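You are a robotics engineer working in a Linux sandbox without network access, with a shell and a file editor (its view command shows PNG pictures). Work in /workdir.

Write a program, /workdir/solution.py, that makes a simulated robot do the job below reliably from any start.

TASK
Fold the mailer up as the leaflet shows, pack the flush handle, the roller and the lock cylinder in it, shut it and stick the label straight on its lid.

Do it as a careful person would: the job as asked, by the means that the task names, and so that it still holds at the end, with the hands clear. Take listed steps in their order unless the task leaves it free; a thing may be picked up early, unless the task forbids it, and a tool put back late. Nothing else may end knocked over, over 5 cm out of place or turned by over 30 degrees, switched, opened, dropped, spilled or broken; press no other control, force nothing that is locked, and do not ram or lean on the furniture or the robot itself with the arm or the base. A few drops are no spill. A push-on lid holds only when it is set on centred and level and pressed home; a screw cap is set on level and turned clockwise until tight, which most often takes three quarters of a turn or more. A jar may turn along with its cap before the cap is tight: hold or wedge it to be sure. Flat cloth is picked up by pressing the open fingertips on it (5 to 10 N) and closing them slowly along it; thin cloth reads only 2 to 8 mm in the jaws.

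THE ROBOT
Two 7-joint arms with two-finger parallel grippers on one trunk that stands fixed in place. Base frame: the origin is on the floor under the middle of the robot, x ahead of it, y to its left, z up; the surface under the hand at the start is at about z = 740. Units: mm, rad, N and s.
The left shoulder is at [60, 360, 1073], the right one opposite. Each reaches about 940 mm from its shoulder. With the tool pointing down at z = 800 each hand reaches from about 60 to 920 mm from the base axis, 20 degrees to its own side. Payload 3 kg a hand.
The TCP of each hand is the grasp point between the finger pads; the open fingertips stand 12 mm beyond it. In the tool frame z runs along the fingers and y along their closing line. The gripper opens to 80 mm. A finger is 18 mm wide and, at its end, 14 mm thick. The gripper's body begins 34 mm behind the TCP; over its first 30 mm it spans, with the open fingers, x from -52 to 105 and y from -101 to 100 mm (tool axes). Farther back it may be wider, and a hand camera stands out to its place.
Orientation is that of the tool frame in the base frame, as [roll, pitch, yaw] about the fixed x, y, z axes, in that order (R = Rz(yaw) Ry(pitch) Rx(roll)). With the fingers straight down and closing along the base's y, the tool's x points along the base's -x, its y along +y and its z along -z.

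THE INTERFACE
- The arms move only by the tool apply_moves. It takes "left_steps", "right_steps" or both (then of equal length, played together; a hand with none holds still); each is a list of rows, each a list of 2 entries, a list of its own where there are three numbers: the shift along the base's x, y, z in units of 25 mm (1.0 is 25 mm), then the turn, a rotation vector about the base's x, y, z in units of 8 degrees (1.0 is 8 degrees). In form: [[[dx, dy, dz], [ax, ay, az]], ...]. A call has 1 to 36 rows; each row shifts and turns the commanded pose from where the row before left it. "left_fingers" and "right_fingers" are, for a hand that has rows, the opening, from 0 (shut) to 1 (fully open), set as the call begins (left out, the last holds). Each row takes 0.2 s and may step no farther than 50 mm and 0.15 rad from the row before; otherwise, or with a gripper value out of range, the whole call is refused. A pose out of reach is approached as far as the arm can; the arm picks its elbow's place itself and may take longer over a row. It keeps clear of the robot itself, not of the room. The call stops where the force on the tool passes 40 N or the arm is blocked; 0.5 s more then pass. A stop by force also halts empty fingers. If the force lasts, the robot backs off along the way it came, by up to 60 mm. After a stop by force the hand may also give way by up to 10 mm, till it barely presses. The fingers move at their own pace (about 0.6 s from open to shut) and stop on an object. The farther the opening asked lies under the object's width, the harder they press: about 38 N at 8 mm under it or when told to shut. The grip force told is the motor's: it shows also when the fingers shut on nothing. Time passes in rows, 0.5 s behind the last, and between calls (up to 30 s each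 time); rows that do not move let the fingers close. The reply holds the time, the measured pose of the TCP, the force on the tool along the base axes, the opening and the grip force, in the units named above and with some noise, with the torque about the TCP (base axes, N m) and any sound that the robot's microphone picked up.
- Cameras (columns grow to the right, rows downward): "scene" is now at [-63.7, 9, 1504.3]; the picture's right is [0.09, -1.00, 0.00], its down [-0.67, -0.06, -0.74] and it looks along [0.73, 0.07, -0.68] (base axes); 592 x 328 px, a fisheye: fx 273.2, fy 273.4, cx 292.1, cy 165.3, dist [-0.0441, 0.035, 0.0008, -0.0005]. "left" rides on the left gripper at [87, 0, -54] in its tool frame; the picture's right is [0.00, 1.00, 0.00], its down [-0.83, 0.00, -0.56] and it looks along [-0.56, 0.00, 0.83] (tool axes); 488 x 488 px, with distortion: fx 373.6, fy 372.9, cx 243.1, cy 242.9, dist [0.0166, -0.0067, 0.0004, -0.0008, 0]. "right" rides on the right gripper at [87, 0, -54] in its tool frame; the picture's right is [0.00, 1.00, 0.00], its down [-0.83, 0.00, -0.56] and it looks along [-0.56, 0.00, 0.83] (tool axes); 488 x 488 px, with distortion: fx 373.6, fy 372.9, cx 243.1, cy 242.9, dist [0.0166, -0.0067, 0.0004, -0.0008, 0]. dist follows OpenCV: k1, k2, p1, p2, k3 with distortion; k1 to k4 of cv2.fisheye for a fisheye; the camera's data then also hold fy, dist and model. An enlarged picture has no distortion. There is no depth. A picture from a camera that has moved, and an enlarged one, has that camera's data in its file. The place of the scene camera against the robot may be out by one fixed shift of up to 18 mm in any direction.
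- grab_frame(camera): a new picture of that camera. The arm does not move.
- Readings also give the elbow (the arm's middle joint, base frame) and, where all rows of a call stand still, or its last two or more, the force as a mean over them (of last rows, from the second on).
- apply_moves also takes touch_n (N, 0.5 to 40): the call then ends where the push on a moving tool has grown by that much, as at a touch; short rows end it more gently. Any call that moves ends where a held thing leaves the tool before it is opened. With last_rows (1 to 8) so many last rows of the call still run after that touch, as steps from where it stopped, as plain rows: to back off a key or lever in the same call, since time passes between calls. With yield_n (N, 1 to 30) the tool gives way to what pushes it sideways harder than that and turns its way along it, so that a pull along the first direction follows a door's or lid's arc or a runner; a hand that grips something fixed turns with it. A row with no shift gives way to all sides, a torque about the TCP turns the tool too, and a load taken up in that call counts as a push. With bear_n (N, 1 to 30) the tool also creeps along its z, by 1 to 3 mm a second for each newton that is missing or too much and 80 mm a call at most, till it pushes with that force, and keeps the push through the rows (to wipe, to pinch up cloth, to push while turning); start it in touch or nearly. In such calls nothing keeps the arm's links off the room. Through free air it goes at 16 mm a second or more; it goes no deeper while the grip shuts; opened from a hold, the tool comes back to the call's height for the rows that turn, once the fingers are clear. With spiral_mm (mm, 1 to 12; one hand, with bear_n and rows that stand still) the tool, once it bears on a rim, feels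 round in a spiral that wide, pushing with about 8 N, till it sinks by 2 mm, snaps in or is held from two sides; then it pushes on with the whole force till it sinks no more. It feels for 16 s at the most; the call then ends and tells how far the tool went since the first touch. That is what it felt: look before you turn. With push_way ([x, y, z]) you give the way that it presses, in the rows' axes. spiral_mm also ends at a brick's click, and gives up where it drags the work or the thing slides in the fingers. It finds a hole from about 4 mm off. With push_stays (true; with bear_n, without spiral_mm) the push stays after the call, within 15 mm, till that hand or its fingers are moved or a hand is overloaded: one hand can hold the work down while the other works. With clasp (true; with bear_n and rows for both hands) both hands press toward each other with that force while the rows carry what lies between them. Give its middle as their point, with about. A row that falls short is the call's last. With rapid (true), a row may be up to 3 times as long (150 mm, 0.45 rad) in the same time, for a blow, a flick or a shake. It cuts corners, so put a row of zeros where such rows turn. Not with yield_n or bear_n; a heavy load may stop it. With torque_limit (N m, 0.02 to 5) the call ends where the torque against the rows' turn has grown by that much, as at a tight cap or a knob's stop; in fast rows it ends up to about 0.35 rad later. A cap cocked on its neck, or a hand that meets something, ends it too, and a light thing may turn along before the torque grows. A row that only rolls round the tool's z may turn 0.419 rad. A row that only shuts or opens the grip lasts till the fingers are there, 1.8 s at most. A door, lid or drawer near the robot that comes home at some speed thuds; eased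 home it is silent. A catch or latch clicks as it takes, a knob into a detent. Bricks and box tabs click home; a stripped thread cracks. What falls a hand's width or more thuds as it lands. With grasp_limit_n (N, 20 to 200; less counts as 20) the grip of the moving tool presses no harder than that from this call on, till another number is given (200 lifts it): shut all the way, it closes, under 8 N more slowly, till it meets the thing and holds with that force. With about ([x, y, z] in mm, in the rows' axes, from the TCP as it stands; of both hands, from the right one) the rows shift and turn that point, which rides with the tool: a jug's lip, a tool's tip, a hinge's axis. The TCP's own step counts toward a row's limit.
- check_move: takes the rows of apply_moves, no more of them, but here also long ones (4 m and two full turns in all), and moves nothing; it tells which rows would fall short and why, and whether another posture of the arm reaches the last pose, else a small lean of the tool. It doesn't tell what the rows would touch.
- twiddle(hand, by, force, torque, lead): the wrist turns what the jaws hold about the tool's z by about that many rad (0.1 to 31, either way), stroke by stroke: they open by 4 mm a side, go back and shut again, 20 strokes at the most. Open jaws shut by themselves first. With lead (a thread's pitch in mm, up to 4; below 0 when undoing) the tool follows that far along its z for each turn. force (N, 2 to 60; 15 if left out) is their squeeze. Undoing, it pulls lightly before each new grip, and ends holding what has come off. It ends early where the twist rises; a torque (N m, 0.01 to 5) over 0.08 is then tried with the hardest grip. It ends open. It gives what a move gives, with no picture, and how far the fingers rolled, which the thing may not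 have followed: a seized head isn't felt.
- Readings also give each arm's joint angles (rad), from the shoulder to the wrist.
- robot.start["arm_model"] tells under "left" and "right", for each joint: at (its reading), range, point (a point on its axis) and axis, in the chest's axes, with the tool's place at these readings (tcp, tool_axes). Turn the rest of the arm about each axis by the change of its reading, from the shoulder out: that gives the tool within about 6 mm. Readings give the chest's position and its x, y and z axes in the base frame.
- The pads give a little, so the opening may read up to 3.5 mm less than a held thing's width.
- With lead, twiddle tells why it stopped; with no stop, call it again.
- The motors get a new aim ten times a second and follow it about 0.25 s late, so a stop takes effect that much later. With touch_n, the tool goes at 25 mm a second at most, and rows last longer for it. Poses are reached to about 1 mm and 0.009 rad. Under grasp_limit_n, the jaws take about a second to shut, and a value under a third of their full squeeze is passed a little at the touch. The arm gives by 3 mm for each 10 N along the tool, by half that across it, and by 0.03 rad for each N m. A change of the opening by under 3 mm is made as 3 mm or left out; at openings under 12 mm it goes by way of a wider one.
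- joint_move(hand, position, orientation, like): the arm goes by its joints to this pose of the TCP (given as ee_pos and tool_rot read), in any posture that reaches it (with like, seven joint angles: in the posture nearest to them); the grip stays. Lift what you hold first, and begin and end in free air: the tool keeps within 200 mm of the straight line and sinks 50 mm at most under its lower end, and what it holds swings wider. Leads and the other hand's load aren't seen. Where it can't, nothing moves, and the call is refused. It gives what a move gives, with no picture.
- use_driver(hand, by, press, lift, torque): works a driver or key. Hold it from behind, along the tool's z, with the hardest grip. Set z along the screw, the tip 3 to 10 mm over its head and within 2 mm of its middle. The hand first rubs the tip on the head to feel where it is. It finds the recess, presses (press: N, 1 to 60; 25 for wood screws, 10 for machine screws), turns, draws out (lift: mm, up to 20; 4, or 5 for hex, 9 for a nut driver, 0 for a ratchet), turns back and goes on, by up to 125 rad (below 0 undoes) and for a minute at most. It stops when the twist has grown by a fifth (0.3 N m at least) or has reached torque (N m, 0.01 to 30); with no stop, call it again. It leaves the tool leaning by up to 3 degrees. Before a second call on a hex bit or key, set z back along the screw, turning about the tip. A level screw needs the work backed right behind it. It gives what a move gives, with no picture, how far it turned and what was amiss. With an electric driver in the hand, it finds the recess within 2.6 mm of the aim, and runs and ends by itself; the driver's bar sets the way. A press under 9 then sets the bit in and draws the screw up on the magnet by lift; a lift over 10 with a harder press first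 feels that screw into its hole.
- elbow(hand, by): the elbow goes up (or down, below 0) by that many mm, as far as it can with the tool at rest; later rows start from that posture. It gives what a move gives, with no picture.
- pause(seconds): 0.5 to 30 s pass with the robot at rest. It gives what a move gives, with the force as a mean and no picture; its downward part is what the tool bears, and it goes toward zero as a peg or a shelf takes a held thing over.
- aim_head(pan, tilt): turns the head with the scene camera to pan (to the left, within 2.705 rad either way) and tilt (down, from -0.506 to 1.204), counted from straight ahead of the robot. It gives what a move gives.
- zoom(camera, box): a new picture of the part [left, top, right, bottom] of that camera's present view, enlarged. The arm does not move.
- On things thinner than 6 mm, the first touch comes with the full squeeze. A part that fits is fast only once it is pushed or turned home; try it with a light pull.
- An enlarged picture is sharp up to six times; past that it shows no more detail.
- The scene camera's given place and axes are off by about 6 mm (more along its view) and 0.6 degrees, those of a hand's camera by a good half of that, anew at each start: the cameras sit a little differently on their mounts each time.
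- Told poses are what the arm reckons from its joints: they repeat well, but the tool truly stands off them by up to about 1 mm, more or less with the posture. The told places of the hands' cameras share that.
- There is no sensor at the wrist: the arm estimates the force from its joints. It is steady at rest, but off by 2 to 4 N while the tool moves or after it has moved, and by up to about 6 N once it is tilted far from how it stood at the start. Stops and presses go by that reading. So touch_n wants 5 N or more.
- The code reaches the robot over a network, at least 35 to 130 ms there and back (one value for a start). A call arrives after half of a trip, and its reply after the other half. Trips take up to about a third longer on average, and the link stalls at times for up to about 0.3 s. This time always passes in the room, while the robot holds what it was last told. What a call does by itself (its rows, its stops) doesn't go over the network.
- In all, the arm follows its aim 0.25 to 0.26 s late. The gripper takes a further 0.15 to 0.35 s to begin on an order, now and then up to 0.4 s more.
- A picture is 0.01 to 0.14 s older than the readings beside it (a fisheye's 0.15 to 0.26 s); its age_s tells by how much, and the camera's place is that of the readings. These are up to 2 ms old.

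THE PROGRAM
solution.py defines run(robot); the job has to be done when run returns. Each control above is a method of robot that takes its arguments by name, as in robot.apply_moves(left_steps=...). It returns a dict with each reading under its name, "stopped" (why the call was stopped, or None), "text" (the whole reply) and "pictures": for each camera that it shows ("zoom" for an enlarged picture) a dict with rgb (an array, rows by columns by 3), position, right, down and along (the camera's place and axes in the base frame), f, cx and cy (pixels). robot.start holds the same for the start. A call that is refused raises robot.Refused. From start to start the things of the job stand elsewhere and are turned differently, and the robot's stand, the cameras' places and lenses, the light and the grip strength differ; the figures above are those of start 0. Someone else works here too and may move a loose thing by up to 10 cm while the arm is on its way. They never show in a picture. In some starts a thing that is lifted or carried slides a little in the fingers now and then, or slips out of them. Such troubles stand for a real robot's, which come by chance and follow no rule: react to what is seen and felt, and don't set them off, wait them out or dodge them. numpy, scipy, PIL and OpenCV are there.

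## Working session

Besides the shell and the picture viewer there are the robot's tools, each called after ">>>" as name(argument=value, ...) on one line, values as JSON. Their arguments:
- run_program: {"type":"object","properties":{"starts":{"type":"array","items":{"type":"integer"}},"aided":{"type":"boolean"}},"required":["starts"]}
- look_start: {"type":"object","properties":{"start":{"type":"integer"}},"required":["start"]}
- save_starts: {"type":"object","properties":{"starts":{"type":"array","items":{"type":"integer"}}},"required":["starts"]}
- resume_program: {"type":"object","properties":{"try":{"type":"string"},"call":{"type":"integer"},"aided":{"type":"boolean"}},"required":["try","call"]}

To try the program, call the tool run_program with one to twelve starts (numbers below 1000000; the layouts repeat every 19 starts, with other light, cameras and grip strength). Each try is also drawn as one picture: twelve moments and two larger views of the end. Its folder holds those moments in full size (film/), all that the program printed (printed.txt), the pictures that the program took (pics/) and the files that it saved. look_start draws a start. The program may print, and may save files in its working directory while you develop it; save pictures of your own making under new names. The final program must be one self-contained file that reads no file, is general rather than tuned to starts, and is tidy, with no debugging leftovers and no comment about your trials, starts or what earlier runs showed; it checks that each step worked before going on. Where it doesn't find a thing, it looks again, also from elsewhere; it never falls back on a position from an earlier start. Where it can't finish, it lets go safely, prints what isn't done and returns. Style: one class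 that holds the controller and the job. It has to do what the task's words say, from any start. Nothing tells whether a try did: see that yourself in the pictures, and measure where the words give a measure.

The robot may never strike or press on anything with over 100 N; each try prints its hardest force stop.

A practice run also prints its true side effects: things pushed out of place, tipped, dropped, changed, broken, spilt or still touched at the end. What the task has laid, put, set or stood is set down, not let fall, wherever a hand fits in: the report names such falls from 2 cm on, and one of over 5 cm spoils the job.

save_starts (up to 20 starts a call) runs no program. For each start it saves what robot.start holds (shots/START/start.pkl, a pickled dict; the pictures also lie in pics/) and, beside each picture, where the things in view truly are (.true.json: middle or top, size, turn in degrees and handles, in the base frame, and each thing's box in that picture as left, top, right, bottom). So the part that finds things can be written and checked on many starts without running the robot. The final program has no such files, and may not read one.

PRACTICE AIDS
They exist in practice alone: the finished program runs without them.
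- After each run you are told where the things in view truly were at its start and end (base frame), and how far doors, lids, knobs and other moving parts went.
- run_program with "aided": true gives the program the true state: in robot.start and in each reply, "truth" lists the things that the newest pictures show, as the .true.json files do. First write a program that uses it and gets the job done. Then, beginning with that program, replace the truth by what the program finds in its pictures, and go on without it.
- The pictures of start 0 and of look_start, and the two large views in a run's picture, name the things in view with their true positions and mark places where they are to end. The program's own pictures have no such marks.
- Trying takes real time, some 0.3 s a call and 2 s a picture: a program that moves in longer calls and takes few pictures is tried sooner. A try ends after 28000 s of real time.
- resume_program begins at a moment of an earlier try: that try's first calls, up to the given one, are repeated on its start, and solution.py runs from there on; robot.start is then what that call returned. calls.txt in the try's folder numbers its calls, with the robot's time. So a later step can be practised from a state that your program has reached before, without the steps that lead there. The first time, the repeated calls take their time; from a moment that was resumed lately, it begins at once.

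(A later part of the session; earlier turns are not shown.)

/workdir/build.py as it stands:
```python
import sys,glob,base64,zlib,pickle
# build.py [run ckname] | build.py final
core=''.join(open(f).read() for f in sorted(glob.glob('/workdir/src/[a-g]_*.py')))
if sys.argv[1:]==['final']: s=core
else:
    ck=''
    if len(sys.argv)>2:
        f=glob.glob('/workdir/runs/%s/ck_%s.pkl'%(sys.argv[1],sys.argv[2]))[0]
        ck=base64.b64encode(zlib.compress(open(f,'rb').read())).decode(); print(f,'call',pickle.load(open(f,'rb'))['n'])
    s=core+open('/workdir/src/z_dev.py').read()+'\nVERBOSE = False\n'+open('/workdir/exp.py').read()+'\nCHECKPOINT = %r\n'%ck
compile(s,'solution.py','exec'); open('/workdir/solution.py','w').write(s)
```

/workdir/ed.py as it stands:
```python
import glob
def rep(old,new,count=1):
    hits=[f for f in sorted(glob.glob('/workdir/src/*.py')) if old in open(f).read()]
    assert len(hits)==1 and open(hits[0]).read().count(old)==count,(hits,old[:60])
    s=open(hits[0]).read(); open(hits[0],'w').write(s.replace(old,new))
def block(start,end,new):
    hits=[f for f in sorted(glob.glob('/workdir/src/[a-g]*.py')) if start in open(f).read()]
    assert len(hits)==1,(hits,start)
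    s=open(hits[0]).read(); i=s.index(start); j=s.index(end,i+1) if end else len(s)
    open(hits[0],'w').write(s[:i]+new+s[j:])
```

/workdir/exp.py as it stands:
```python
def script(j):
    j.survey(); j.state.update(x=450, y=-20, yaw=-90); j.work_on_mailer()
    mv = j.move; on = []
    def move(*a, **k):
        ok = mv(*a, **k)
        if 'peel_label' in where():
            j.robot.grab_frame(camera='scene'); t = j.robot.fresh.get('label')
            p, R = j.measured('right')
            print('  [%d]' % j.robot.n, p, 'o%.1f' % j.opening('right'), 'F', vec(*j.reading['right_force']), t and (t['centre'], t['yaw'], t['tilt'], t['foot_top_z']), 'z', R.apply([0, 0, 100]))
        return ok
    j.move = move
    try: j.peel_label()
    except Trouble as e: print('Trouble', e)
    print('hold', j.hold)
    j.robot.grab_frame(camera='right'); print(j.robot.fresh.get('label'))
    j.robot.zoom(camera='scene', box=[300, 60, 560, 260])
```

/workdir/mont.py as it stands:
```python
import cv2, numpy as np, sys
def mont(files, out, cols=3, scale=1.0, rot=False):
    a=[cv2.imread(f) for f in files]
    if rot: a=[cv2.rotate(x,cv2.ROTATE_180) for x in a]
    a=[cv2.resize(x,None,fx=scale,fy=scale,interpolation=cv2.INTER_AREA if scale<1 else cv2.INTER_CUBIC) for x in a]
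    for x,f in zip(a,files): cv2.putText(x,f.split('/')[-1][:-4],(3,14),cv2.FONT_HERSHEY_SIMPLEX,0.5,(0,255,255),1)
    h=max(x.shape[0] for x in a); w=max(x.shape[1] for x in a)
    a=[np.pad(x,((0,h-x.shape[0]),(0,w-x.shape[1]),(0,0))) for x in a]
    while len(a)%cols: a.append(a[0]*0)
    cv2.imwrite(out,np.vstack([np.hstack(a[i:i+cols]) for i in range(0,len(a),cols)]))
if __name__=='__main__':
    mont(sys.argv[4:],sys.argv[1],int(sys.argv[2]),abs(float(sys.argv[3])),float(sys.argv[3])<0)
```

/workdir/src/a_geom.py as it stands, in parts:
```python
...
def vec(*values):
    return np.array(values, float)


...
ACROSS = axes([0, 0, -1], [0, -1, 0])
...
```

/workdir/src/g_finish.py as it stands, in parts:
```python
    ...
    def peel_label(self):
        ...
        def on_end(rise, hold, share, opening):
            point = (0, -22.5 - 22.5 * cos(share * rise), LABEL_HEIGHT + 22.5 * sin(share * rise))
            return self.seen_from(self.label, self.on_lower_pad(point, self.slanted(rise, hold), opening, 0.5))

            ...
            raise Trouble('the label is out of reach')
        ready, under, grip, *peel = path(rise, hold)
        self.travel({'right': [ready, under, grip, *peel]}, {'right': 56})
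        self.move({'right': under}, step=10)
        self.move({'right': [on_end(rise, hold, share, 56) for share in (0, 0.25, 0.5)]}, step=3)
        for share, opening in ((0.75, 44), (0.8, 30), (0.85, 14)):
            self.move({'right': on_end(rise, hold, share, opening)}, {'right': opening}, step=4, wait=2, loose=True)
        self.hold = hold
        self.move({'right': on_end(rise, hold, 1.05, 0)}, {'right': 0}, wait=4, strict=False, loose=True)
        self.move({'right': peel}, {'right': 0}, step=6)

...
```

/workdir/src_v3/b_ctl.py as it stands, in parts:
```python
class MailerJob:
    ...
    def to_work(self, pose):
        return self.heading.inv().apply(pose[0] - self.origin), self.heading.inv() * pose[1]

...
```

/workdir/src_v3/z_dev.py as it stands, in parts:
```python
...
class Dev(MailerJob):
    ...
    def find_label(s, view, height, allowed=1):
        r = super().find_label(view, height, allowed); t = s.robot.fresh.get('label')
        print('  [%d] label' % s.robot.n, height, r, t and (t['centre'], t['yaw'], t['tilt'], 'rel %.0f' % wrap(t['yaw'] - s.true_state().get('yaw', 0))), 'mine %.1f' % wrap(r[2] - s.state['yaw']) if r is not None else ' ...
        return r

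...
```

```bash
cd /workdir && for k in 0 3 9 12 7 5; do echo == $k; cut -c1-200 runs/092_start$k/log.txt | grep -v posture | sed 's/{.name.: .label., //'; done; python3 mont.py v/a.png 6 0.45 $(for k in 0 3 9 12 7 5; do ls runs/092_start$k/pics/*right.png | tail -1; done) $(for k in 0 3 9 12 7 5; do ls runs/092_start$k/pics/*zoom.png | tail -1; done)
```

```text
== 0
  [21] [ 480.2 -419.7  980. ] o79.9 F [-0.5  1.2 -0.4] ([359.0, -407.0, 815.0], -96.0, 0, [814.0, 816.0]) z [  -0.3    0.2 -100. ]
  [22] label 75.0 [ 359.3 -403.6  263.1] ([359.0, -407.0, 815.0], -96.0, 0, 'rel 16') mine -6.9
  [24] suit right 0.44 True [ 325. -432.  851.] suit:2042 < peel_label:1834
  [25] suit right 0.44 True [ 325. -432.  851.] suit:2042 < travel:553 < peel_label:1839
  [27] [ 324.9 -432.8  850. ] o56.0 F [ 0.6  2.8 -5.4] ([359.0, -407.0, 815.0], -96.0, 0, [814.0, 816.0]) z [ 35.1  66.8 -65.6]
  [29] [ 339.8 -401.2  822.7] o56.0 F [ 0.5  2.  -4.7] ([359.0, -407.0, 815.0], -96.0, 0, [814.0, 816.0]) z [ 34.3  67.  -65.9]
  [31] [ 343.6 -401.4  839.3] o56.2 F [ 0.   4.8 -3.3] ([360.0, -407.0, 822.0], -96.0, 0, [815.0, 829.0]) z [ 34.1  67.1 -65.9]
  [33] [ 342.  -401.6  841.7] o44.3 F [-2.6  2.5 -3.3] ([362.0, -408.0, 824.0], -97.0, 0, [815.0, 834.0]) z [ 34.6  66.9 -65.8]
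  [35] [ 336.9 -401.   840.4] o30.2 F [-0.4  2.8 -4.6] ([363.0, -408.0, 825.0], -97.0, 0, [815.0, 835.0]) z [ 34.6  66.9 -65.8]
  [37] [ 331.4 -400.6  837.8] o14.2 F [ 1.   2.2 -4.2] ([363.0, -408.0, 828.0], -97.0, 16, [815.0, 841.0]) z [ 34.6  66.9 -65.8]
  [39] [ 330.  -400.9  838.3] o0.4 F [1.9 2.6 3.1] ([350.0, -407.0, 840.0], -97.0, 56, [815.0, 865.0]) z [ 34.8  66.7 -65.8]
  [41] [ 359.5 -404.   927.1] o0.4 F [-0.8  2.9 -4.8] ([372.0, -409.0, 888.0], -97.0, 71, [845.0, 930.0]) z [ 34.4  66.9 -65.9]
hold (45, -1)
'centre': [372.0, -409.0, 888.0], 'size': [76.0, 90.0, 0.0], 'yaw': -97.0, 'tilt': 71, 'foot_top_z': [845.0, 930.0]}
end @43 t=57
== 3
  [21] [ 479.7 -419.3  980.2] o80.0 F [ 0.6 -2.2  2.6] ([354.0, -407.0, 815.0], -86.0, 0, [814.0, 816.0]) z [  -0.2    0.2 -100. ]
  [22] label 75.0 [ 356.4 -405.2  273.8] ([354.0, -407.0, 815.0], -86.0, 0, 'rel 141') mine 3.8
  [24] suit right 0.55 True [ 313. -440.  854.] suit:2042 < peel_label:1834
  [25] suit right 0.55 True [ 313. -440.  854.] suit:2042 < travel:553 < peel_label:1839
  [27] [ 312.4 -439.9  854.8] o56.1 F [ 0.3 -0.4  0.8] ([354.0, -407.0, 815.0], -86.0, 0, [814.0, 816.0]) z [ 43.   73.8 -51.9]
  [29] [ 331.9 -407.4  829.7] o56.1 F [0.  1.1 1. ] ([354.0, -407.0, 815.0], -86.0, 0, [814.0, 816.0]) z [ 42.6  73.6 -52.7]
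  [31] [ 334.1 -406.9  842.2] o56.1 F [2.  2.  0.2] ([355.0, -407.0, 821.0], -86.0, 0, [815.0, 827.0]) z [ 42.6  73.5 -52.7]
  [33] [ 332.  -407.9  842.4] o44.1 F [2.3 1.2 0.9] ([356.0, -407.0, 823.0], -86.0, 0, [815.0, 831.0]) z [ 42.   73.9 -52.7]
  [35] [ 327.6 -408.4  839. ] o30.0 F [ 1.6 -1.4  1.1] ([356.0, -407.0, 824.0], -86.0, 0, [815.0, 832.0]) z [ 42.   73.9 -52.7]
  [37] [ 322.1 -408.8  834.1] o14.1 F [ 0.4 -0.5  0.9] ([356.0, -407.0, 824.0], -86.0, 0, [815.0, 833.0]) z [ 42.   73.9 -52.7]
  [39] [ 321.  -408.6  833.5] o0.4 F [3.  1.1 7.6] ([348.0, -408.0, 837.0], -86.0, 48, [815.0, 859.0]) z [ 42.3  74.1 -52.2]
  [41] [ 350.6 -406.2  922. ] o0.4 F [ 1.9 -0.3 -0.2] ([375.0, -406.0, 889.0], -86.0, 53, [854.0, 925.0]) z [ 41.9  73.7 -53. ]
hold (45, -1)
'centre': [375.0, -406.0, 889.0], 'size': [76.0, 90.0, 0.0], 'yaw': -86.0, 'tilt': 53, 'foot_top_z': [854.0, 925.0]}
end @43 t=56
== 9
  [21] [ 480.1 -419.9  979.7] o80.0 F [ 1.7 -1.  -0.4] ([399.0, -534.0, 815.0], -117.0, 0, [814.0, 816.0]) z [  -0.2    0.2 -100. ]
  [22] label 75.0 [ 399.6 -531.3  242.3] ([399.0, -534.0, 815.0], -117.0, 0, 'rel -40') mine -27.7
  [27] [ 344.  -538.2  853.5] o56.0 F [ 1.4 -1.2  0. ] ([399.0, -534.0, 815.0], -117.0, 0, [814.0, 816.0]) z [ 75.   40.6 -52.3]
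  [29] [ 378.2 -520.7  829.9] o56.0 F [ 0.9 -1.8  0.6] ([399.0, -534.0, 815.0], -117.0, 0, [814.0, 816.0]) z [ 74.6  40.9 -52.5]
  [31] [ 379.4 -521.6  842.8] o56.0 F [ 0.5 -0.9  0.1] ([400.0, -534.0, 820.0], -117.0, 0, [815.0, 824.0]) z [ 74.7  40.7 -52.5]
  [33] [ 377.4 -520.3  842.9] o43.9 F [ 0.6 -1.1  0.1] ([400.0, -534.0, 822.0], -117.0, 0, [815.0, 829.0]) z [ 74.7  40.7 -52.5]
  [35] [ 374.  -518.3  839. ] o30.0 F [ 0.3 -1.2  0.5] ([400.0, -534.0, 823.0], -117.0, 6, [815.0, 831.0]) z [ 74.7  40.7 -52.5]
  [37] [ 369.4 -515.7  834.8] o14.0 F [ 0.6 -1.9  0.1] ([400.0, -534.0, 824.0], -117.0, 12, [815.0, 833.0]) z [ 74.7  40.7 -52.5]
  [39] [ 369.6 -516.2  834.4] o0.4 F [ 7.  -6.   8.6] ([402.0, -535.0, 826.0], -117.0, 0, [815.0, 837.0]) z [ 75.2  40.4 -52.1]
  [41] [ 394.4 -528.5  922.6] o0.4 F [ 0.8 -1.5 -0.3] ([416.0, -542.0, 890.0], -118.0, 53, [855.0, 926.0]) z [ 74.7  40.6 -52.6]
hold (45, -1)
'centre': [416.0, -542.0, 890.0], 'size': [76.0, 90.0, 0.0], 'yaw': -118.0, 'tilt': 53, 'foot_top_z': [854.0, 925.0]}
end @43 t=54
== 12
  [20] label 75.0 [ 428.8 -383.2  269.8] ([429.0, -385.0, 815.0], -90.0, 0, 'rel 100') mine -0.2
  [25] [ 383.  -415.   853.9] o56.0 F [0.5 0.4 0.3] ([429.0, -385.0, 815.0], -90.0, 0, [814.0, 816.0]) z [ 47.3  70.5 -52.8]
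  [27] [ 404.5 -383.4  830.3] o56.0 F [ 2.4 -0.3  1.2] ([429.0, -385.0, 815.0], -90.0, 0, [814.0, 816.0]) z [ 47.3  70.6 -52.7]
  [29] [ 406.1 -383.1  843. ] o56.0 F [ 1.6 -0.1 -0.6] ([430.0, -385.0, 820.0], -90.0, 0, [815.0, 825.0]) z [ 47.3  70.6 -52.7]
  [31] [ 404.  -383.   842.8] o44.0 F [ 1.5  0.2 -0.1] ([431.0, -385.0, 822.0], -90.0, 0, [815.0, 830.0]) z [ 47.3  70.6 -52.7]
  [33] [ 399.8 -383.4  838.9] o30.0 F [ 1.7  1.1 -0.7] ([431.0, -385.0, 823.0], -90.0, 0, [815.0, 831.0]) z [ 47.3  70.6 -52.7]
  [35] [ 394.  -383.6  834.1] o14.0 F [ 0.8 -0.6  0.2] ([431.0, -385.0, 823.0], -90.0, 0, [815.0, 831.0]) z [ 47.3  70.6 -52.7]
  [37] [ 394.6 -383.4  835.1] o0.5 F [ 7.3  1.5 11. ] ([433.0, -385.0, 826.0], -90.0, 0, [815.0, 837.0]) z [ 48.1  70.7 -51.8]
  [39] [ 423.1 -382.9  921.5] o0.4 F [-0.1 -0.1 -0.1] ([449.0, -384.0, 889.0], -90.0, 53, [853.0, 924.0]) z [ 47.4  70.5 -52.7]
hold (45, -1)
'centre': [449.0, -384.0, 889.0], 'size': [76.0, 90.0, 0.0], 'yaw': -90.0, 'tilt': 53, 'foot_top_z': [853.0, 924.0]}
end @41 t=52
== 7
  [21] [ 480.3 -400.   980.2] o80.1 F [-0.1  1.5  0.7] ([602.0, -318.0, 815.0], -97.0, 0, [814.0, 816.0]) z [   0.    -0.4 -100. ]
  [22] label 75.0 [ 601.9 -315.3  262.5] ([602.0, -318.0, 815.0], -97.0, 0, 'rel 101') mine -7.5
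  [27] [ 548.1 -308.4  863.6] o56.0 F [0.  2.1 2.2] ([602.0, -318.0, 815.0], -97.0, 0, [814.0, 816.0]) z [ 66.6  -8.8 -74.1]
  [29] [ 577.8 -312.4  829.4] o56.0 F [-0.5  0.6  0.3] ([602.0, -318.0, 815.0], -97.0, 0, [814.0, 816.0]) z [ 66.4  -8.8 -74.2]
  [31] [ 579.2 -312.1  842.8] o56.0 F [-0.9  0.2  1.7] ([603.0, -318.0, 820.0], -97.0, 0, [815.0, 824.0]) z [ 66.4  -8.8 -74.3]
  [33] [ 578.1 -312.1  842.7] o44.1 F [0.5 0.1 1.3] ([604.0, -318.0, 822.0], -97.0, 0, [815.0, 830.0]) z [ 66.4  -8.8 -74.3]
  [35] [ 573.2 -311.5  839.1] o30.1 F [0.4 0.6 0.5] ([604.0, -318.0, 823.0], -97.0, 0, [815.0, 831.0]) z [ 66.4  -8.8 -74.3]
  [37] [ 567.8 -310.7  834.7] o14.0 F [0.5 0.7 0.6] ([604.0, -318.0, 823.0], -97.0, 0, [815.0, 832.0]) z [ 66.4  -8.8 -74.3]
  [39] [ 567.1 -310.8  835.4] o0.3 F [4.4 0.6 8.8] ([596.0, -317.0, 837.0], -97.0, 48, [815.0, 860.0]) z [ 67.1  -9.  -73.6]
  [41] [ 596.4 -314.7  922. ] o0.3 F [0.4 1.3 0. ] ([623.0, -321.0, 888.0], -97.0, 53, [852.0, 923.0]) z [ 66.2  -8.7 -74.5]
hold (0, 1)
'centre': [623.0, -321.0, 888.0], 'size': [76.0, 90.0, 0.0], 'yaw': -97.0, 'tilt': 53, 'foot_top_z': [852.0, 923.0]}
end @43 t=54
== 5
  [20] label 75.0 [ 474.3 -419.8  300. ] ([473.0, -422.0, 815.0], -61.0, 0, 'rel 48') mine 30.0
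  [25] [ 435.7 -459.3  861.4] o55.9 F [ 0.5 -0.2 -0.8] ([473.0, -422.0, 815.0], -61.0, 0, [814.0, 816.0]) z [ 37.3  61.3 -69.7]
  [27] [ 453.7 -432.7  830.8] o55.9 F [-0.6 -0.9 -1.2] ([473.0, -422.0, 815.0], -61.0, 0, [814.0, 816.0]) z [ 37.3  61.1 -69.8]
  [29] [ 455.3 -431.5  843.8] o55.9 F [-0.1 -1.1 -0.4] ([474.0, -422.0, 821.0], -61.0, 0, [815.0, 828.0]) z [ 37.2  61.1 -69.8]
  [31] [ 453.5 -432.8  843.8] o43.9 F [-0.1 -0.5 -0.8] ([475.0, -421.0, 824.0], -61.0, 3, [815.0, 832.0]) z [ 37.8  61.1 -69.6]
  [33] [ 449.5 -435.4  839.8] o29.9 F [-0.2  0.  -0.4] ([475.0, -421.0, 825.0], -61.0, 13, [815.0, 834.0]) z [ 37.8  61.1 -69.6]
  [35] [ 445.4 -437.6  835.5] o14.0 F [ 0.2 -0.5 -1.1] ([475.0, -421.0, 825.0], -61.0, 14, [815.0, 836.0]) z [ 37.8  61.1 -69.6]
  [37] [ 442.8 -438.9  833.1] o0.5 F [ 0.6 -0.1  1.2] ([474.0, -422.0, 826.0], -60.0, 0, [815.0, 838.0]) z [ 38.   61.  -69.5]
  [39] [ 469.4 -423.6  922.4] o0.5 F [ 0.3 -0.5 -1.3] ([491.0, -413.0, 892.0], -60.0, 53, [856.0, 927.0]) z [ 37.9  61.  -69.6]
hold (20, 1)
'centre': [490.0, -413.0, 892.0], 'size': [76.0, 90.0, 0.0], 'yaw': -60.0, 'tilt': 53, 'foot_top_z': [856.0, 927.0]}
end @41 t=53
```

View /workdir/v/a.png

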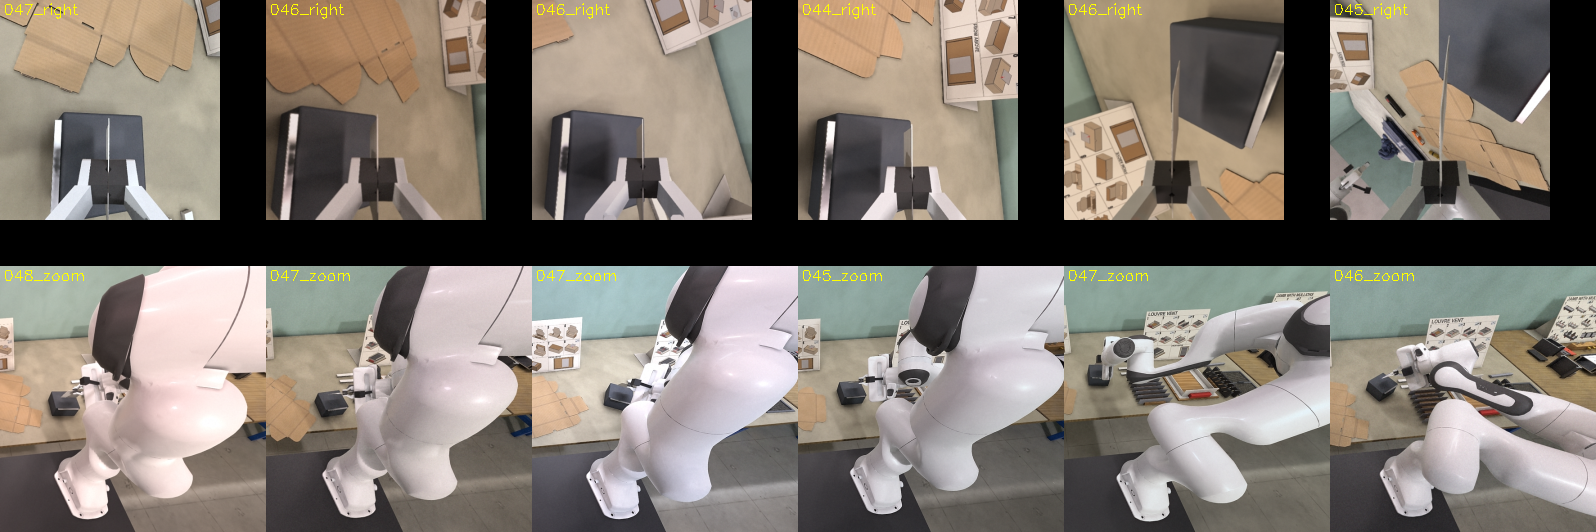

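```bash
cd /workdir && python3 - <<'E'
from ed import *
rep("on_end(rise, hold, 1.05, 0)","on_end(rise, hold, 1.15, 0)")
rep("""t and (t['centre'], t['yaw'], t['tilt'], 'rel %.0f'""","""t and (s.to_work((vec(*t['centre']), ACROSS))[0] if height < 70 else t['centre'], t['yaw'], t['tilt'], 'rel %.0f'""")
E
: > exp.py; python3 build.py
```

```text
(no output)
```

>>> run_program(starts=[25,27,30,33,35,36,37,38,41,47,50,42], aided=true)

```text
start 25: the program ran to its end; ended at 1154 s after 548 calls; force stops 6, the hardest at 40 N; side effects: none; picture: runs/093_start25/film.png
truly, at the start (base frame, mm): mailer middle [402.0, -124.0, 741.0], turned -78.0 degrees; flush handle middle [367.0, 139.0, 748.0], turned -1.0 degrees; mailer inside top [406.0, -124.0, 743.0], turned -78.0 degrees; roller middle [604.0, 124.0, 748.0], turned 54.0 degrees; lock cylinder middle [515.0, 182.0, 747.0], turned -84.0 degrees; label middle [478.0, -473.0, 815.0], turned -118.0 degrees; label feeder middle [512.0, -491.0, 777.0], turned -118.0 degrees; mailer right inner wall middle [444.0, -323.0, 741.0], turned to 0.0 degrees (shut 90.0, open 0.0); mailer right back ear middle [511.0, -234.0, 741.0], turned to 0.0 degrees (shut 90.0, open 0.0); mailer right wall top middle [437.0, -292.0, 741.0], turned to 0.0 degrees (shut 90.0, open 0.0); mailer right outer wall middle [430.0, -260.0, 741.0], turned to 0.0 degrees (shut 90.0, open 0.0); mailer right lid wing middle [594.0, -205.0, 741.0], turned to 0.0 degrees (shut 90.0, open 0.0); mailer left lid wing middle [545.0, 27.0, 741.0], turned to 0.0 degrees (shut 90.0, open 0.0); mailer right front ear middle [346.0, -269.0, 741.0], turned to -0.0 degrees (shut 90.0, open 0.0); mailer back wall middle [486.0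, -107.0, 741.0], turned to -0.0 degrees (shut 90.0, open 0.0); mailer lid middle [568.0, -89.0, 741.0], turned to -0.0 degrees (shut 90.0, open 0.0)
truly, at the end (base frame, mm): mailer middle [405.0, -36.0, 741.0], turned -95.0 degrees; label middle [399.0, -64.0, 800.0], turned -95.0 degrees; label feeder middle [512.0, -491.0, 777.0], turned -118.0 degrees; folded blue work t-shirt middle [508.0, 480.0, 769.0], turned -89.0 degrees; folded blue work t-shirt middle [503.0, 482.0, 749.0], turned -91.0 degrees; mailer right wall top middle [396.0, -141.0, 801.0], turned to 79.5 degrees (shut 90.0, open 0.0); mailer right outer wall middle [395.0, -144.0, 771.0], turned to 89.6 degrees (shut 90.0, open 0.0); mailer right inner wall middle [396.0, -137.0, 773.0], turned to 99.7 degrees (shut 90.0, open 0.0); louvre slat middle [481.0, -745.0, 764.0], turned -90.0 degrees; mailer right lid wing middle [397.0, -133.0, 776.0], turned to 89.1 degrees (shut 90.0, open 0.0); louvre slat middle [451.0, -745.0, 764.0], turned -90.0 degrees; louvre slat middle [511.0, -745.0, 764.0], turned -90.0 degrees; louvre slat middle [421.0, -745.0, 764.0], turned -90.0 degrees; mailer left wall top middle [415.0, 69.0, 801.0], turned to 87.8 degrees (shut 90.0, open 0.0); mailer right front ear middle [364.0, -138.0, 770.0], turned to 89.5 degrees (shut 90.0, open 0.0); louvre slat middle [391.0, -745.0, 764.0], turned -90.0 degrees
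truly, parts that move: mailer right inner wall turns from 90 (shut) to 0 (open) degrees: 0 at the start, 0 to 154.3 on the way, 99.7 at the end; mailer right back ear turns from 90 (shut) to 0 (open) degrees: 0 at the start, 0 to 145.1 on the way, 89.5 at the end; mailer right wall top turns from 90 (shut) to 0 (open) degrees: 0 at the start, 0 to 81.9 on the way, 79.5 at the end; mailer right outer wall turns from 90 (shut) to 0 (open) degrees: 0 at the start, -8.8 to 90.4 on the way, 89.6 at the end; mailer right lid wing turns from 90 (shut) to 0 (open) degrees: 0 at the start, 0 to 150.6 on the way, 89.1 at the end; mailer left lid wing turns from 90 (shut) to 0 (open) degrees: 0 at the start, -7.7 to 151.4 on the way, 89.9 at the end; mailer right front ear turns from 90 (shut) to 0 (open) degrees: -0 at the start, -11.9 to 138 on the way, 89.5 at the end; mailer back wall turns from 90 (shut) to 0 (open) degrees: -0 at the start, -0.1 to 91.3 on the way, 91 at the end

start 27: the program ran to its end; ended at 785 s after 377 calls; force stops 5, the hardest at 40 N; side effects: sp box left dust is still touched; sp box left back ear is still touched; picture: runs/093_start27/film.png
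truly, at the start (base frame, mm): mailer middle [393.0, -132.0, 741.0], turned -101.0 degrees; flush handle middle [630.0, 128.0, 748.0], turned -118.0 degrees; mailer inside top [397.0, -133.0, 743.0], turned -101.0 degrees; roller middle [360.0, 135.0, 748.0], turned 61.0 degrees; lock cylinder middle [544.0, 58.0, 747.0], turned -77.0 degrees; label middle [609.0, -498.0, 815.0], turned -80.0 degrees; mailer right back ear middle [451.0, -276.0, 741.0], turned to 0.0 degrees (shut 90.0, open 0.0); mailer right inner wall middle [353.0, -331.0, 741.0], turned to 0.0 degrees (shut 90.0, open 0.0); mailer right wall top middle [360.0, -300.0, 741.0], turned to 0.0 degrees (shut 90.0, open 0.0); mailer right lid wing middle [538.0, -282.0, 741.0], turned to 0.0 degrees (shut 90.0, open 0.0); mailer right outer wall middle [366.0, -267.0, 741.0], turned to 0.0 degrees (shut 90.0, open 0.0); mailer left lid wing middle [585.0, -50.0, 741.0], turned to 0.0 degrees (shut 90.0, open 0.0); mailer left back ear middle [502.0, -22.0, 741.0], turned to 0.0 degrees (shut 90.0, open 0.0); mailer left inner wall middle [434.0, 67.0, 741.0], turned to 0.0 degrees (shut 90.0, open 0.0); mailer left wall top middle [427.0, 35.0, 741.0], turned to 0.0 degrees (shut 90.0, open 0.0); mailer back wall middle [478.0, -149.0, 741.0], turned to -0.0 degrees (shut 90.0, open 0.0)
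truly, at the end (base frame, mm): mailer middle [514.0, 271.0, 864.0], turned -71.0 degrees; flush handle middle [697.0, 190.0, 748.0], turned -60.0 degrees; mailer inside top [516.0, 271.0, 867.0], turned -71.0 degrees; roller middle [361.0, 207.0, 748.0], turned 60.0 degrees; lock cylinder middle [774.0, 203.0, 747.0], turned -60.0 degrees; label middle [609.0, -498.0, 815.0], turned -80.0 degrees; mailer left back ear middle [503.0, 377.0, 945.0], turned to 70.9 degrees (shut 90.0, open 0.0); mailer left inner wall middle [439.0, 429.0, 910.0], turned to 74.8 degrees (shut 90.0, open 0.0); mailer left lid wing middle [540.0, 385.0, 1027.0], turned to -1.8 degrees (shut 90.0, open 0.0); mailer left outer wall middle [469.0, 400.0, 882.0], turned to 0.9 degrees (shut 90.0, open 0.0); mailer left wall top middle [458.0, 431.0, 887.0], turned to 6.2 degrees (shut 90.0, open 0.0); mailer left front ear middle [425.0, 355.0, 877.0], turned to 79.5 degrees (shut 90.0, open 0.0); mailer back wall middle [562.0, 279.0, 928.0], turned to 42.3 degrees (shut 90.0, open 0.0); mailer lid middle [578.0, 273.0, 1011.0], turned to -1.4 degrees (shut 90.0, open 0.0); mailer front wall middle [447.0, 251.0, 842.0], turned to 68.2 degrees (shut 90.0, open 0.0); mailer tuck flap middle [594.0, 268.0, 1090.0], turned to -0.0 degrees (shut 90.0, open 0.0)
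truly, parts that move: mailer right back ear turns from 90 (shut) to 0 (open) degrees: 0 at the start, 0 to 155.1 on the way, 94.2 at the end; mailer right inner wall turns from 90 (shut) to 0 (open) degrees: 0 at the start, 0 to 154.2 on the way, 75.6 at the end; mailer right wall top turns from 90 (shut) to 0 (open) degrees: 0 at the start, 0 to 70.7 on the way, 35.7 at the end; mailer right lid wing turns from 90 (shut) to 0 (open) degrees: 0 at the start, 0 to 0.6 on the way, 0.4 at the end; mailer right outer wall turns from 90 (shut) to 0 (open) degrees: 0 at the start, -6.4 to 94.9 on the way, 43.4 at the end; mailer left lid wing turns from 90 (shut) to 0 (open) degrees: 0 at the start, -12 to 1.2 on the way, -1.8 at the end; mailer left back ear turns from 90 (shut) to 0 (open) degrees: 0 at the start, 0 to 144.4 on the way, 70.9 at the end; mailer left inner wall turns from 90 (shut) to 0 (open) degrees: 0 at the start, 0 to 154.2 on the way, 74.8 at the end
Trouble in standing the front wall upright: not folded far enough: front
Trouble in rolling up the right side: the right wall did not click home
Trouble in rolling up the right side: stopped in row 1 (right hand): the force on the tool passed its limit at
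Trouble in rolling up the right side: the card is not in the fingers
Trouble in rolling up the right side: the mailer does not look as it should
Not done: rolling up the right side, rolling up the left side, folding the tuck, folding the left wing, foldin

start 30: the program ran to its end; ended at 1167 s after 571 calls; force stops 7, the hardest at 40 N; side effects: none; picture: runs/093_start30/film.png
truly, at the start (base frame, mm): mailer middle [307.0, -61.0, 741.0], turned -88.0 degrees; flush handle middle [575.0, 84.0, 748.0], turned -46.0 degrees; mailer inside top [311.0, -61.0, 743.0], turned -88.0 degrees; roller middle [379.0, 183.0, 748.0], turned -93.0 degrees; lock cylinder middle [470.0, 156.0, 747.0], turned -72.0 degrees; label middle [414.0, -530.0, 815.0], turned -71.0 degrees; mailer left lid wing middle [475.0, 62.0, 741.0], turned to 0.0 degrees (shut 90.0, open 0.0); label feeder middle [450.0, -518.0, 777.0], turned -71.0 degrees; leaflet middle [835.0, -40.0, 873.0], turned -107.0 degrees; mailer left back ear middle [388.0, 71.0, 741.0], turned to 0.0 degrees (shut 90.0, open 0.0); mailer tuck flap middle [558.0, -54.0, 741.0], turned to -0.0 degrees (shut 90.0, open 0.0); mailer right lid wing middle [482.0, -175.0, 741.0], turned to 0.0 degrees (shut 90.0, open 0.0); mailer lid middle [478.0, -56.0, 741.0], turned to -0.0 degrees (shut 90.0, open 0.0); mailer right back ear middle [395.0, -188.0, 741.0], turned to 0.0 degrees (shut 90.0, open 0.0); folded blue work t-shirt middle [458.0, 480.0, 769.0], turned -89.0 degrees; mailer left inner wall middle [302.0, 142.0, 741.0], turned to 0.0 degrees (shut 90.0, open 0.0)
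truly, at the end (base frame, mm): mailer middle [417.0, -26.0, 741.0], turned -96.0 degrees; label middle [406.0, -50.0, 800.0], turned -95.0 degrees; label feeder middle [450.0, -518.0, 777.0], turned -71.0 degrees; folded blue work t-shirt middle [458.0, 480.0, 769.0], turned -89.0 degrees; folded blue work t-shirt middle [453.0, 482.0, 749.0], turned -91.0 degrees; mailer right wall top middle [406.0, -131.0, 801.0], turned to 78.7 degrees (shut 90.0, open 0.0); mailer right outer wall middle [406.0, -134.0, 771.0], turned to 89.6 degrees (shut 90.0, open 0.0); mailer left wall top middle [427.0, 79.0, 801.0], turned to 87.0 degrees (shut 90.0, open 0.0); mailer right inner wall middle [407.0, -127.0, 773.0], turned to 100.5 degrees (shut 90.0, open 0.0); mailer right lid wing middle [408.0, -123.0, 776.0], turned to 89.2 degrees (shut 90.0, open 0.0); mailer right front ear middle [375.0, -127.0, 770.0], turned to 89.5 degrees (shut 90.0, open 0.0); louvre slat middle [461.0, -745.0, 764.0], turned -90.0 degrees; mailer left outer wall middle [427.0, 82.0, 771.0], turned to 89.5 degrees (shut 90.0, open 0.0); louvre slat middle [431.0, -745.0, 764.0], turned -90.0 degrees; mailer left inner wall middle [427.0, 75.0, 772.0], turned to 92.3 degrees (shut 90.0, open 0.0); mailer left front ear middle [395.0, 82.0, 770.0], turned to 89.5 degrees (shut 90.0, open 0.0)
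truly, parts that move: mailer left lid wing turns from 90 (shut) to 0 (open) degrees: 0 at the start, -7.7 to 153.5 on the way, 91.3 at the end; mailer left back ear turns from 90 (shut) to 0 (open) degrees: 0 at the start, 0 to 145 on the way, 89.5 at the end; mailer tuck flap turns from 90 (shut) to 0 (open) degrees: -0 at the start, -0.3 to 114.4 on the way, 88 at the end; mailer right lid wing turns from 90 (shut) to 0 (open) degrees: 0 at the start, 0 to 150.5 on the way, 89.2 at the end; mailer lid turns from 90 (shut) to 0 (open) degrees: -0 at the start, -89.5 to 91.5 on the way, 91.5 at the end; mailer right back ear turns from 90 (shut) to 0 (open) degrees: 0 at the start, 0 to 146.4 on the way, 89.5 at the end; mailer left inner wall turns from 90 (shut) to 0 (open) degrees: 0 at the start, 0 to 154.2 on the way, 92.3 at the end; mailer right inner wall turns from 90 (shut) to 0 (open) degrees: 0 at the start, 0 to 154.3 on the way, 100.5 at the end
Trouble in rolling up the left side: the left wall did not click home

start 33: the program ran to its end; ended at 1115 s after 533 calls; force stops 1, the hardest at 40 N; side effects: none; picture: runs/093_start33/film.png
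truly, at the start (base frame, mm): mailer middle [374.0, -122.0, 741.0], turned -94.0 degrees; flush handle middle [553.0, 147.0, 748.0], turned -97.0 degrees; mailer inside top [378.0, -122.0, 743.0], turned -94.0 degrees; roller middle [328.0, 180.0, 748.0], turned 45.0 degrees; lock cylinder middle [436.0, 212.0, 747.0], turned -56.0 degrees; label middle [406.0, -482.0, 815.0], turned -69.0 degrees; mailer right lid wing middle [536.0, -253.0, 741.0], turned to 0.0 degrees (shut 90.0, open 0.0); leaflet middle [785.0, -140.0, 873.0], turned -97.0 degrees; mailer right back ear middle [449.0, -258.0, 741.0], turned to 0.0 degrees (shut 90.0, open 0.0); mailer tuck flap middle [625.0, -141.0, 741.0], turned to -0.0 degrees (shut 90.0, open 0.0); mailer lid middle [544.0, -135.0, 741.0], turned to -0.0 degrees (shut 90.0, open 0.0); label feeder middle [441.0, -468.0, 777.0], turned -69.0 degrees; mailer back wall middle [460.0, -129.0, 741.0], turned to -0.0 degrees (shut 90.0, open 0.0); mailer left inner wall middle [390.0, 81.0, 741.0], turned to 0.0 degrees (shut 90.0, open 0.0); mailer right outer wall middle [364.0, -259.0, 741.0], turned to 0.0 degrees (shut 90.0, open 0.0); mailer right wall top middle [361.0, -292.0, 741.0], turned to 0.0 degrees (shut 90.0, open 0.0)
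truly, at the end (base frame, mm): mailer middle [486.0, -15.0, 741.0], turned -140.0 degrees; flush handle middle [507.0, 11.0, 751.0], turned -134.0 degrees; mailer inside top [488.0, -18.0, 743.0], turned -140.0 degrees; roller middle [439.0, -65.0, 751.0], turned -43.0 degrees; lock cylinder middle [267.0, 36.0, 747.0], turned 93.0 degrees; label middle [406.0, -482.0, 815.0], turned -69.0 degrees; label feeder middle [441.0, -468.0, 777.0], turned -69.0 degrees; folded blue work t-shirt middle [458.0, 480.0, 769.0], turned -89.0 degrees; folded blue work t-shirt middle [453.0, 482.0, 749.0], turned -91.0 degrees; mailer right lid wing middle [467.0, -143.0, 852.0], turned to 89.5 degrees (shut 90.0, open 0.0); mailer tuck flap middle [572.0, -118.0, 895.0], turned to 66.8 degrees (shut 90.0, open 0.0); mailer lid middle [550.0, -91.0, 835.0], turned to -50.9 degrees (shut 90.0, open 0.0); mailer right wall top middle [405.0, -83.0, 801.0], turned to 84.4 degrees (shut 90.0, open 0.0); mailer right outer wall middle [403.0, -85.0, 771.0], turned to 89.6 degrees (shut 90.0, open 0.0); mailer right inner wall middle [408.0, -80.0, 772.0], turned to 94.9 degrees (shut 90.0, open 0.0); mailer left wall top middle [566.0, 53.0, 801.0], turned to 86.2 degrees (shut 90.0, open 0.0)
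truly, parts that move: mailer right lid wing turns from 90 (shut) to 0 (open) degrees: 0 at the start, -0.1 to 150.9 on the way, 89.5 at the end; mailer right back ear turns from 90 (shut) to 0 (open) degrees: 0 at the start, 0 to 147 on the way, 89.5 at the end; mailer tuck flap turns from 90 (shut) to 0 (open) degrees: -0 at the start, -0 to 114.1 on the way, 66.8 at the end; mailer lid turns from 90 (shut) to 0 (open) degrees: -0 at the start, -89.3 to 0.1 on the way, -50.9 at the end; mailer back wall turns from 90 (shut) to 0 (open) degrees: -0 at the start, -0 to 90.1 on the way, 89.9 at the end; mailer left inner wall turns from 90 (shut) to 0 (open) degrees: 0 at the start, 0 to 154.3 on the way, 93.1 at the end; mailer right outer wall turns from 90 (shut) to 0 (open) degrees: 0 at the start, -3.6 to 90.4 on the way, 89.6 at the end; mailer right wall top turns from 90 (shut) to 0 (open) degrees: 0 at the start, 0 to 86.9 on the way, 84.4 at the end
Trouble in creasing the front wall: stopped in row 13 (left hand): the force on the tool passed its limit at 4
Trouble in standing the front wall upright: not folded far enough: front
Trouble in packing the lock cylinder: the mailer has been moved
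Trouble in packing the lock cylinder: the mailer has been moved
Trouble in packing the lock cylinder: the mailer has been moved
Trouble in packing the lock cylinder: the mailer has been moved
Not done: packing the lock cylinder, raising the lid, shutting the lid, sticking the label on, pressing the la

start 35: the program ran to its end; ended at 1181 s after 574 calls; force stops 5, the hardest at 41 N; side effects: none; picture: runs/093_start35/film.png
truly, at the start (base frame, mm): mailer middle [335.0, -154.0, 741.0], turned -103.0 degrees; flush handle middle [488.0, 114.0, 748.0], turned -74.0 degrees; mailer inside top [339.0, -155.0, 743.0], turned -103.0 degrees; roller middle [294.0, 173.0, 748.0], turned -49.0 degrees; lock cylinder middle [455.0, 220.0, 747.0], turned -44.0 degrees; label middle [405.0, -501.0, 815.0], turned -73.0 degrees; mailer tuck flap middle [579.0, -213.0, 741.0], turned to -0.0 degrees (shut 90.0, open 0.0); mailer right lid wing middle [474.0, -309.0, 741.0], turned to 0.0 degrees (shut 90.0, open 0.0); mailer lid middle [500.0, -194.0, 741.0], turned to -0.0 degrees (shut 90.0, open 0.0); label feeder middle [441.0, -489.0, 777.0], turned -73.0 degrees; leaflet middle [828.0, -205.0, 873.0], turned -72.0 degrees; mailer right back ear middle [387.0, -300.0, 741.0], turned to 0.0 degrees (shut 90.0, open 0.0); mailer back wall middle [418.0, -174.0, 741.0], turned to -0.0 degrees (shut 90.0, open 0.0); mailer left inner wall middle [382.0, 43.0, 741.0], turned to 0.0 degrees (shut 90.0, open 0.0); mailer left lid wing middle [529.0, -79.0, 741.0], turned to 0.0 degrees (shut 90.0, open 0.0); mailer left back ear middle [447.0, -48.0, 741.0], turned to 0.0 degrees (shut 90.0, open 0.0)
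truly, at the end (base frame, mm): mailer middle [379.0, -28.0, 741.0], turned -94.0 degrees; label middle [373.0, -47.0, 800.0], turned -95.0 degrees; label feeder middle [441.0, -489.0, 777.0], turned -73.0 degrees; folded blue work t-shirt middle [458.0, 480.0, 769.0], turned -89.0 degrees; folded blue work t-shirt middle [453.0, 482.0, 749.0], turned -91.0 degrees; mailer right wall top middle [371.0, -132.0, 801.0], turned to 79.7 degrees (shut 90.0, open 0.0); mailer right outer wall middle [371.0, -136.0, 771.0], turned to 89.6 degrees (shut 90.0, open 0.0); mailer right inner wall middle [371.0, -129.0, 773.0], turned to 99.5 degrees (shut 90.0, open 0.0); mailer left wall top middle [388.0, 77.0, 801.0], turned to 86.6 degrees (shut 90.0, open 0.0); mailer right lid wing middle [372.0, -125.0, 776.0], turned to 89.1 degrees (shut 90.0, open 0.0); louvre slat middle [461.0, -745.0, 764.0], turned -90.0 degrees; louvre slat middle [431.0, -745.0, 764.0], turned -90.0 degrees; mailer right front ear middle [339.0, -130.0, 770.0], turned to 89.5 degrees (shut 90.0, open 0.0); white keeper strip middle [521.0, -740.0, 746.0], turned -1.0 degrees; louvre slat middle [401.0, -745.0, 764.0], turned -90.0 degrees; mailer left outer wall middle [388.0, 81.0, 771.0], turned to 89.5 degrees (shut 90.0, open 0.0)
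truly, parts that move: mailer tuck flap turns from 90 (shut) to 0 (open) degrees: -0 at the start, -0.4 to 113.9 on the way, 88.1 at the end; mailer right lid wing turns from 90 (shut) to 0 (open) degrees: 0 at the start, 0 to 150.5 on the way, 89.1 at the end; mailer lid turns from 90 (shut) to 0 (open) degrees: -0 at the start, -88.8 to 91.5 on the way, 91.5 at the end; mailer right back ear turns from 90 (shut) to 0 (open) degrees: 0 at the start, 0 to 146.3 on the way, 89.5 at the end; mailer back wall turns from 90 (shut) to 0 (open) degrees: -0 at the start, -0.1 to 91.3 on the way, 90.9 at the end; mailer left inner wall turns from 90 (shut) to 0 (open) degrees: 0 at the start, 0 to 154.2 on the way, 92.6 at the end; mailer left lid wing turns from 90 (shut) to 0 (open) degrees: 0 at the start, -7.9 to 151.4 on the way, 89.7 at the end; mailer left back ear turns from 90 (shut) to 0 (open) degrees: 0 at the start, 0 to 146.1 on the way, 89.5 at the end
Trouble in creasing the right inner wall: not folded far enough: right inner
Trouble in creasing the left inner wall: stopped in row 2 (left hand): the force on the tool passed its limit

start 36: the program ran to its end; ended at 1294 s after 638 calls; force stops 2, the hardest at 40 N; side effects: sp label is still touched; picture: runs/093_start36/film.png
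truly, at the start (base frame, mm): mailer middle [392.0, -113.0, 741.0], turned -82.0 degrees; flush handle middle [463.0, 198.0, 748.0], turned 80.0 degrees; mailer inside top [396.0, -113.0, 743.0], turned -82.0 degrees; roller middle [356.0, 238.0, 748.0], turned 171.0 degrees; lock cylinder middle [331.0, 166.0, 747.0], turned -86.0 degrees; label middle [480.0, -429.0, 815.0], turned -72.0 degrees; label feeder middle [517.0, -417.0, 777.0], turned -72.0 degrees; mailer right back ear middle [494.0, -230.0, 741.0], turned to 0.0 degrees (shut 90.0, open 0.0); mailer right wall top middle [416.0, -283.0, 741.0], turned to 0.0 degrees (shut 90.0, open 0.0); mailer right inner wall middle [420.0, -314.0, 741.0], turned to 0.0 degrees (shut 90.0, open 0.0); mailer right outer wall middle [411.0, -250.0, 741.0], turned to 0.0 degrees (shut 90.0, open 0.0); mailer right lid wing middle [578.0, -207.0, 741.0], turned to 0.0 degrees (shut 90.0, open 0.0); mailer left inner wall middle [363.0, 88.0, 741.0], turned to 0.0 degrees (shut 90.0, open 0.0); mailer right front ear middle [326.0, -254.0, 741.0], turned to -0.0 degrees (shut 90.0, open 0.0); mailer left back ear middle [457.0, 27.0, 741.0], turned to 0.0 degrees (shut 90.0, open 0.0); mailer left wall top middle [368.0, 56.0, 741.0], turned to 0.0 degrees (shut 90.0, open 0.0)
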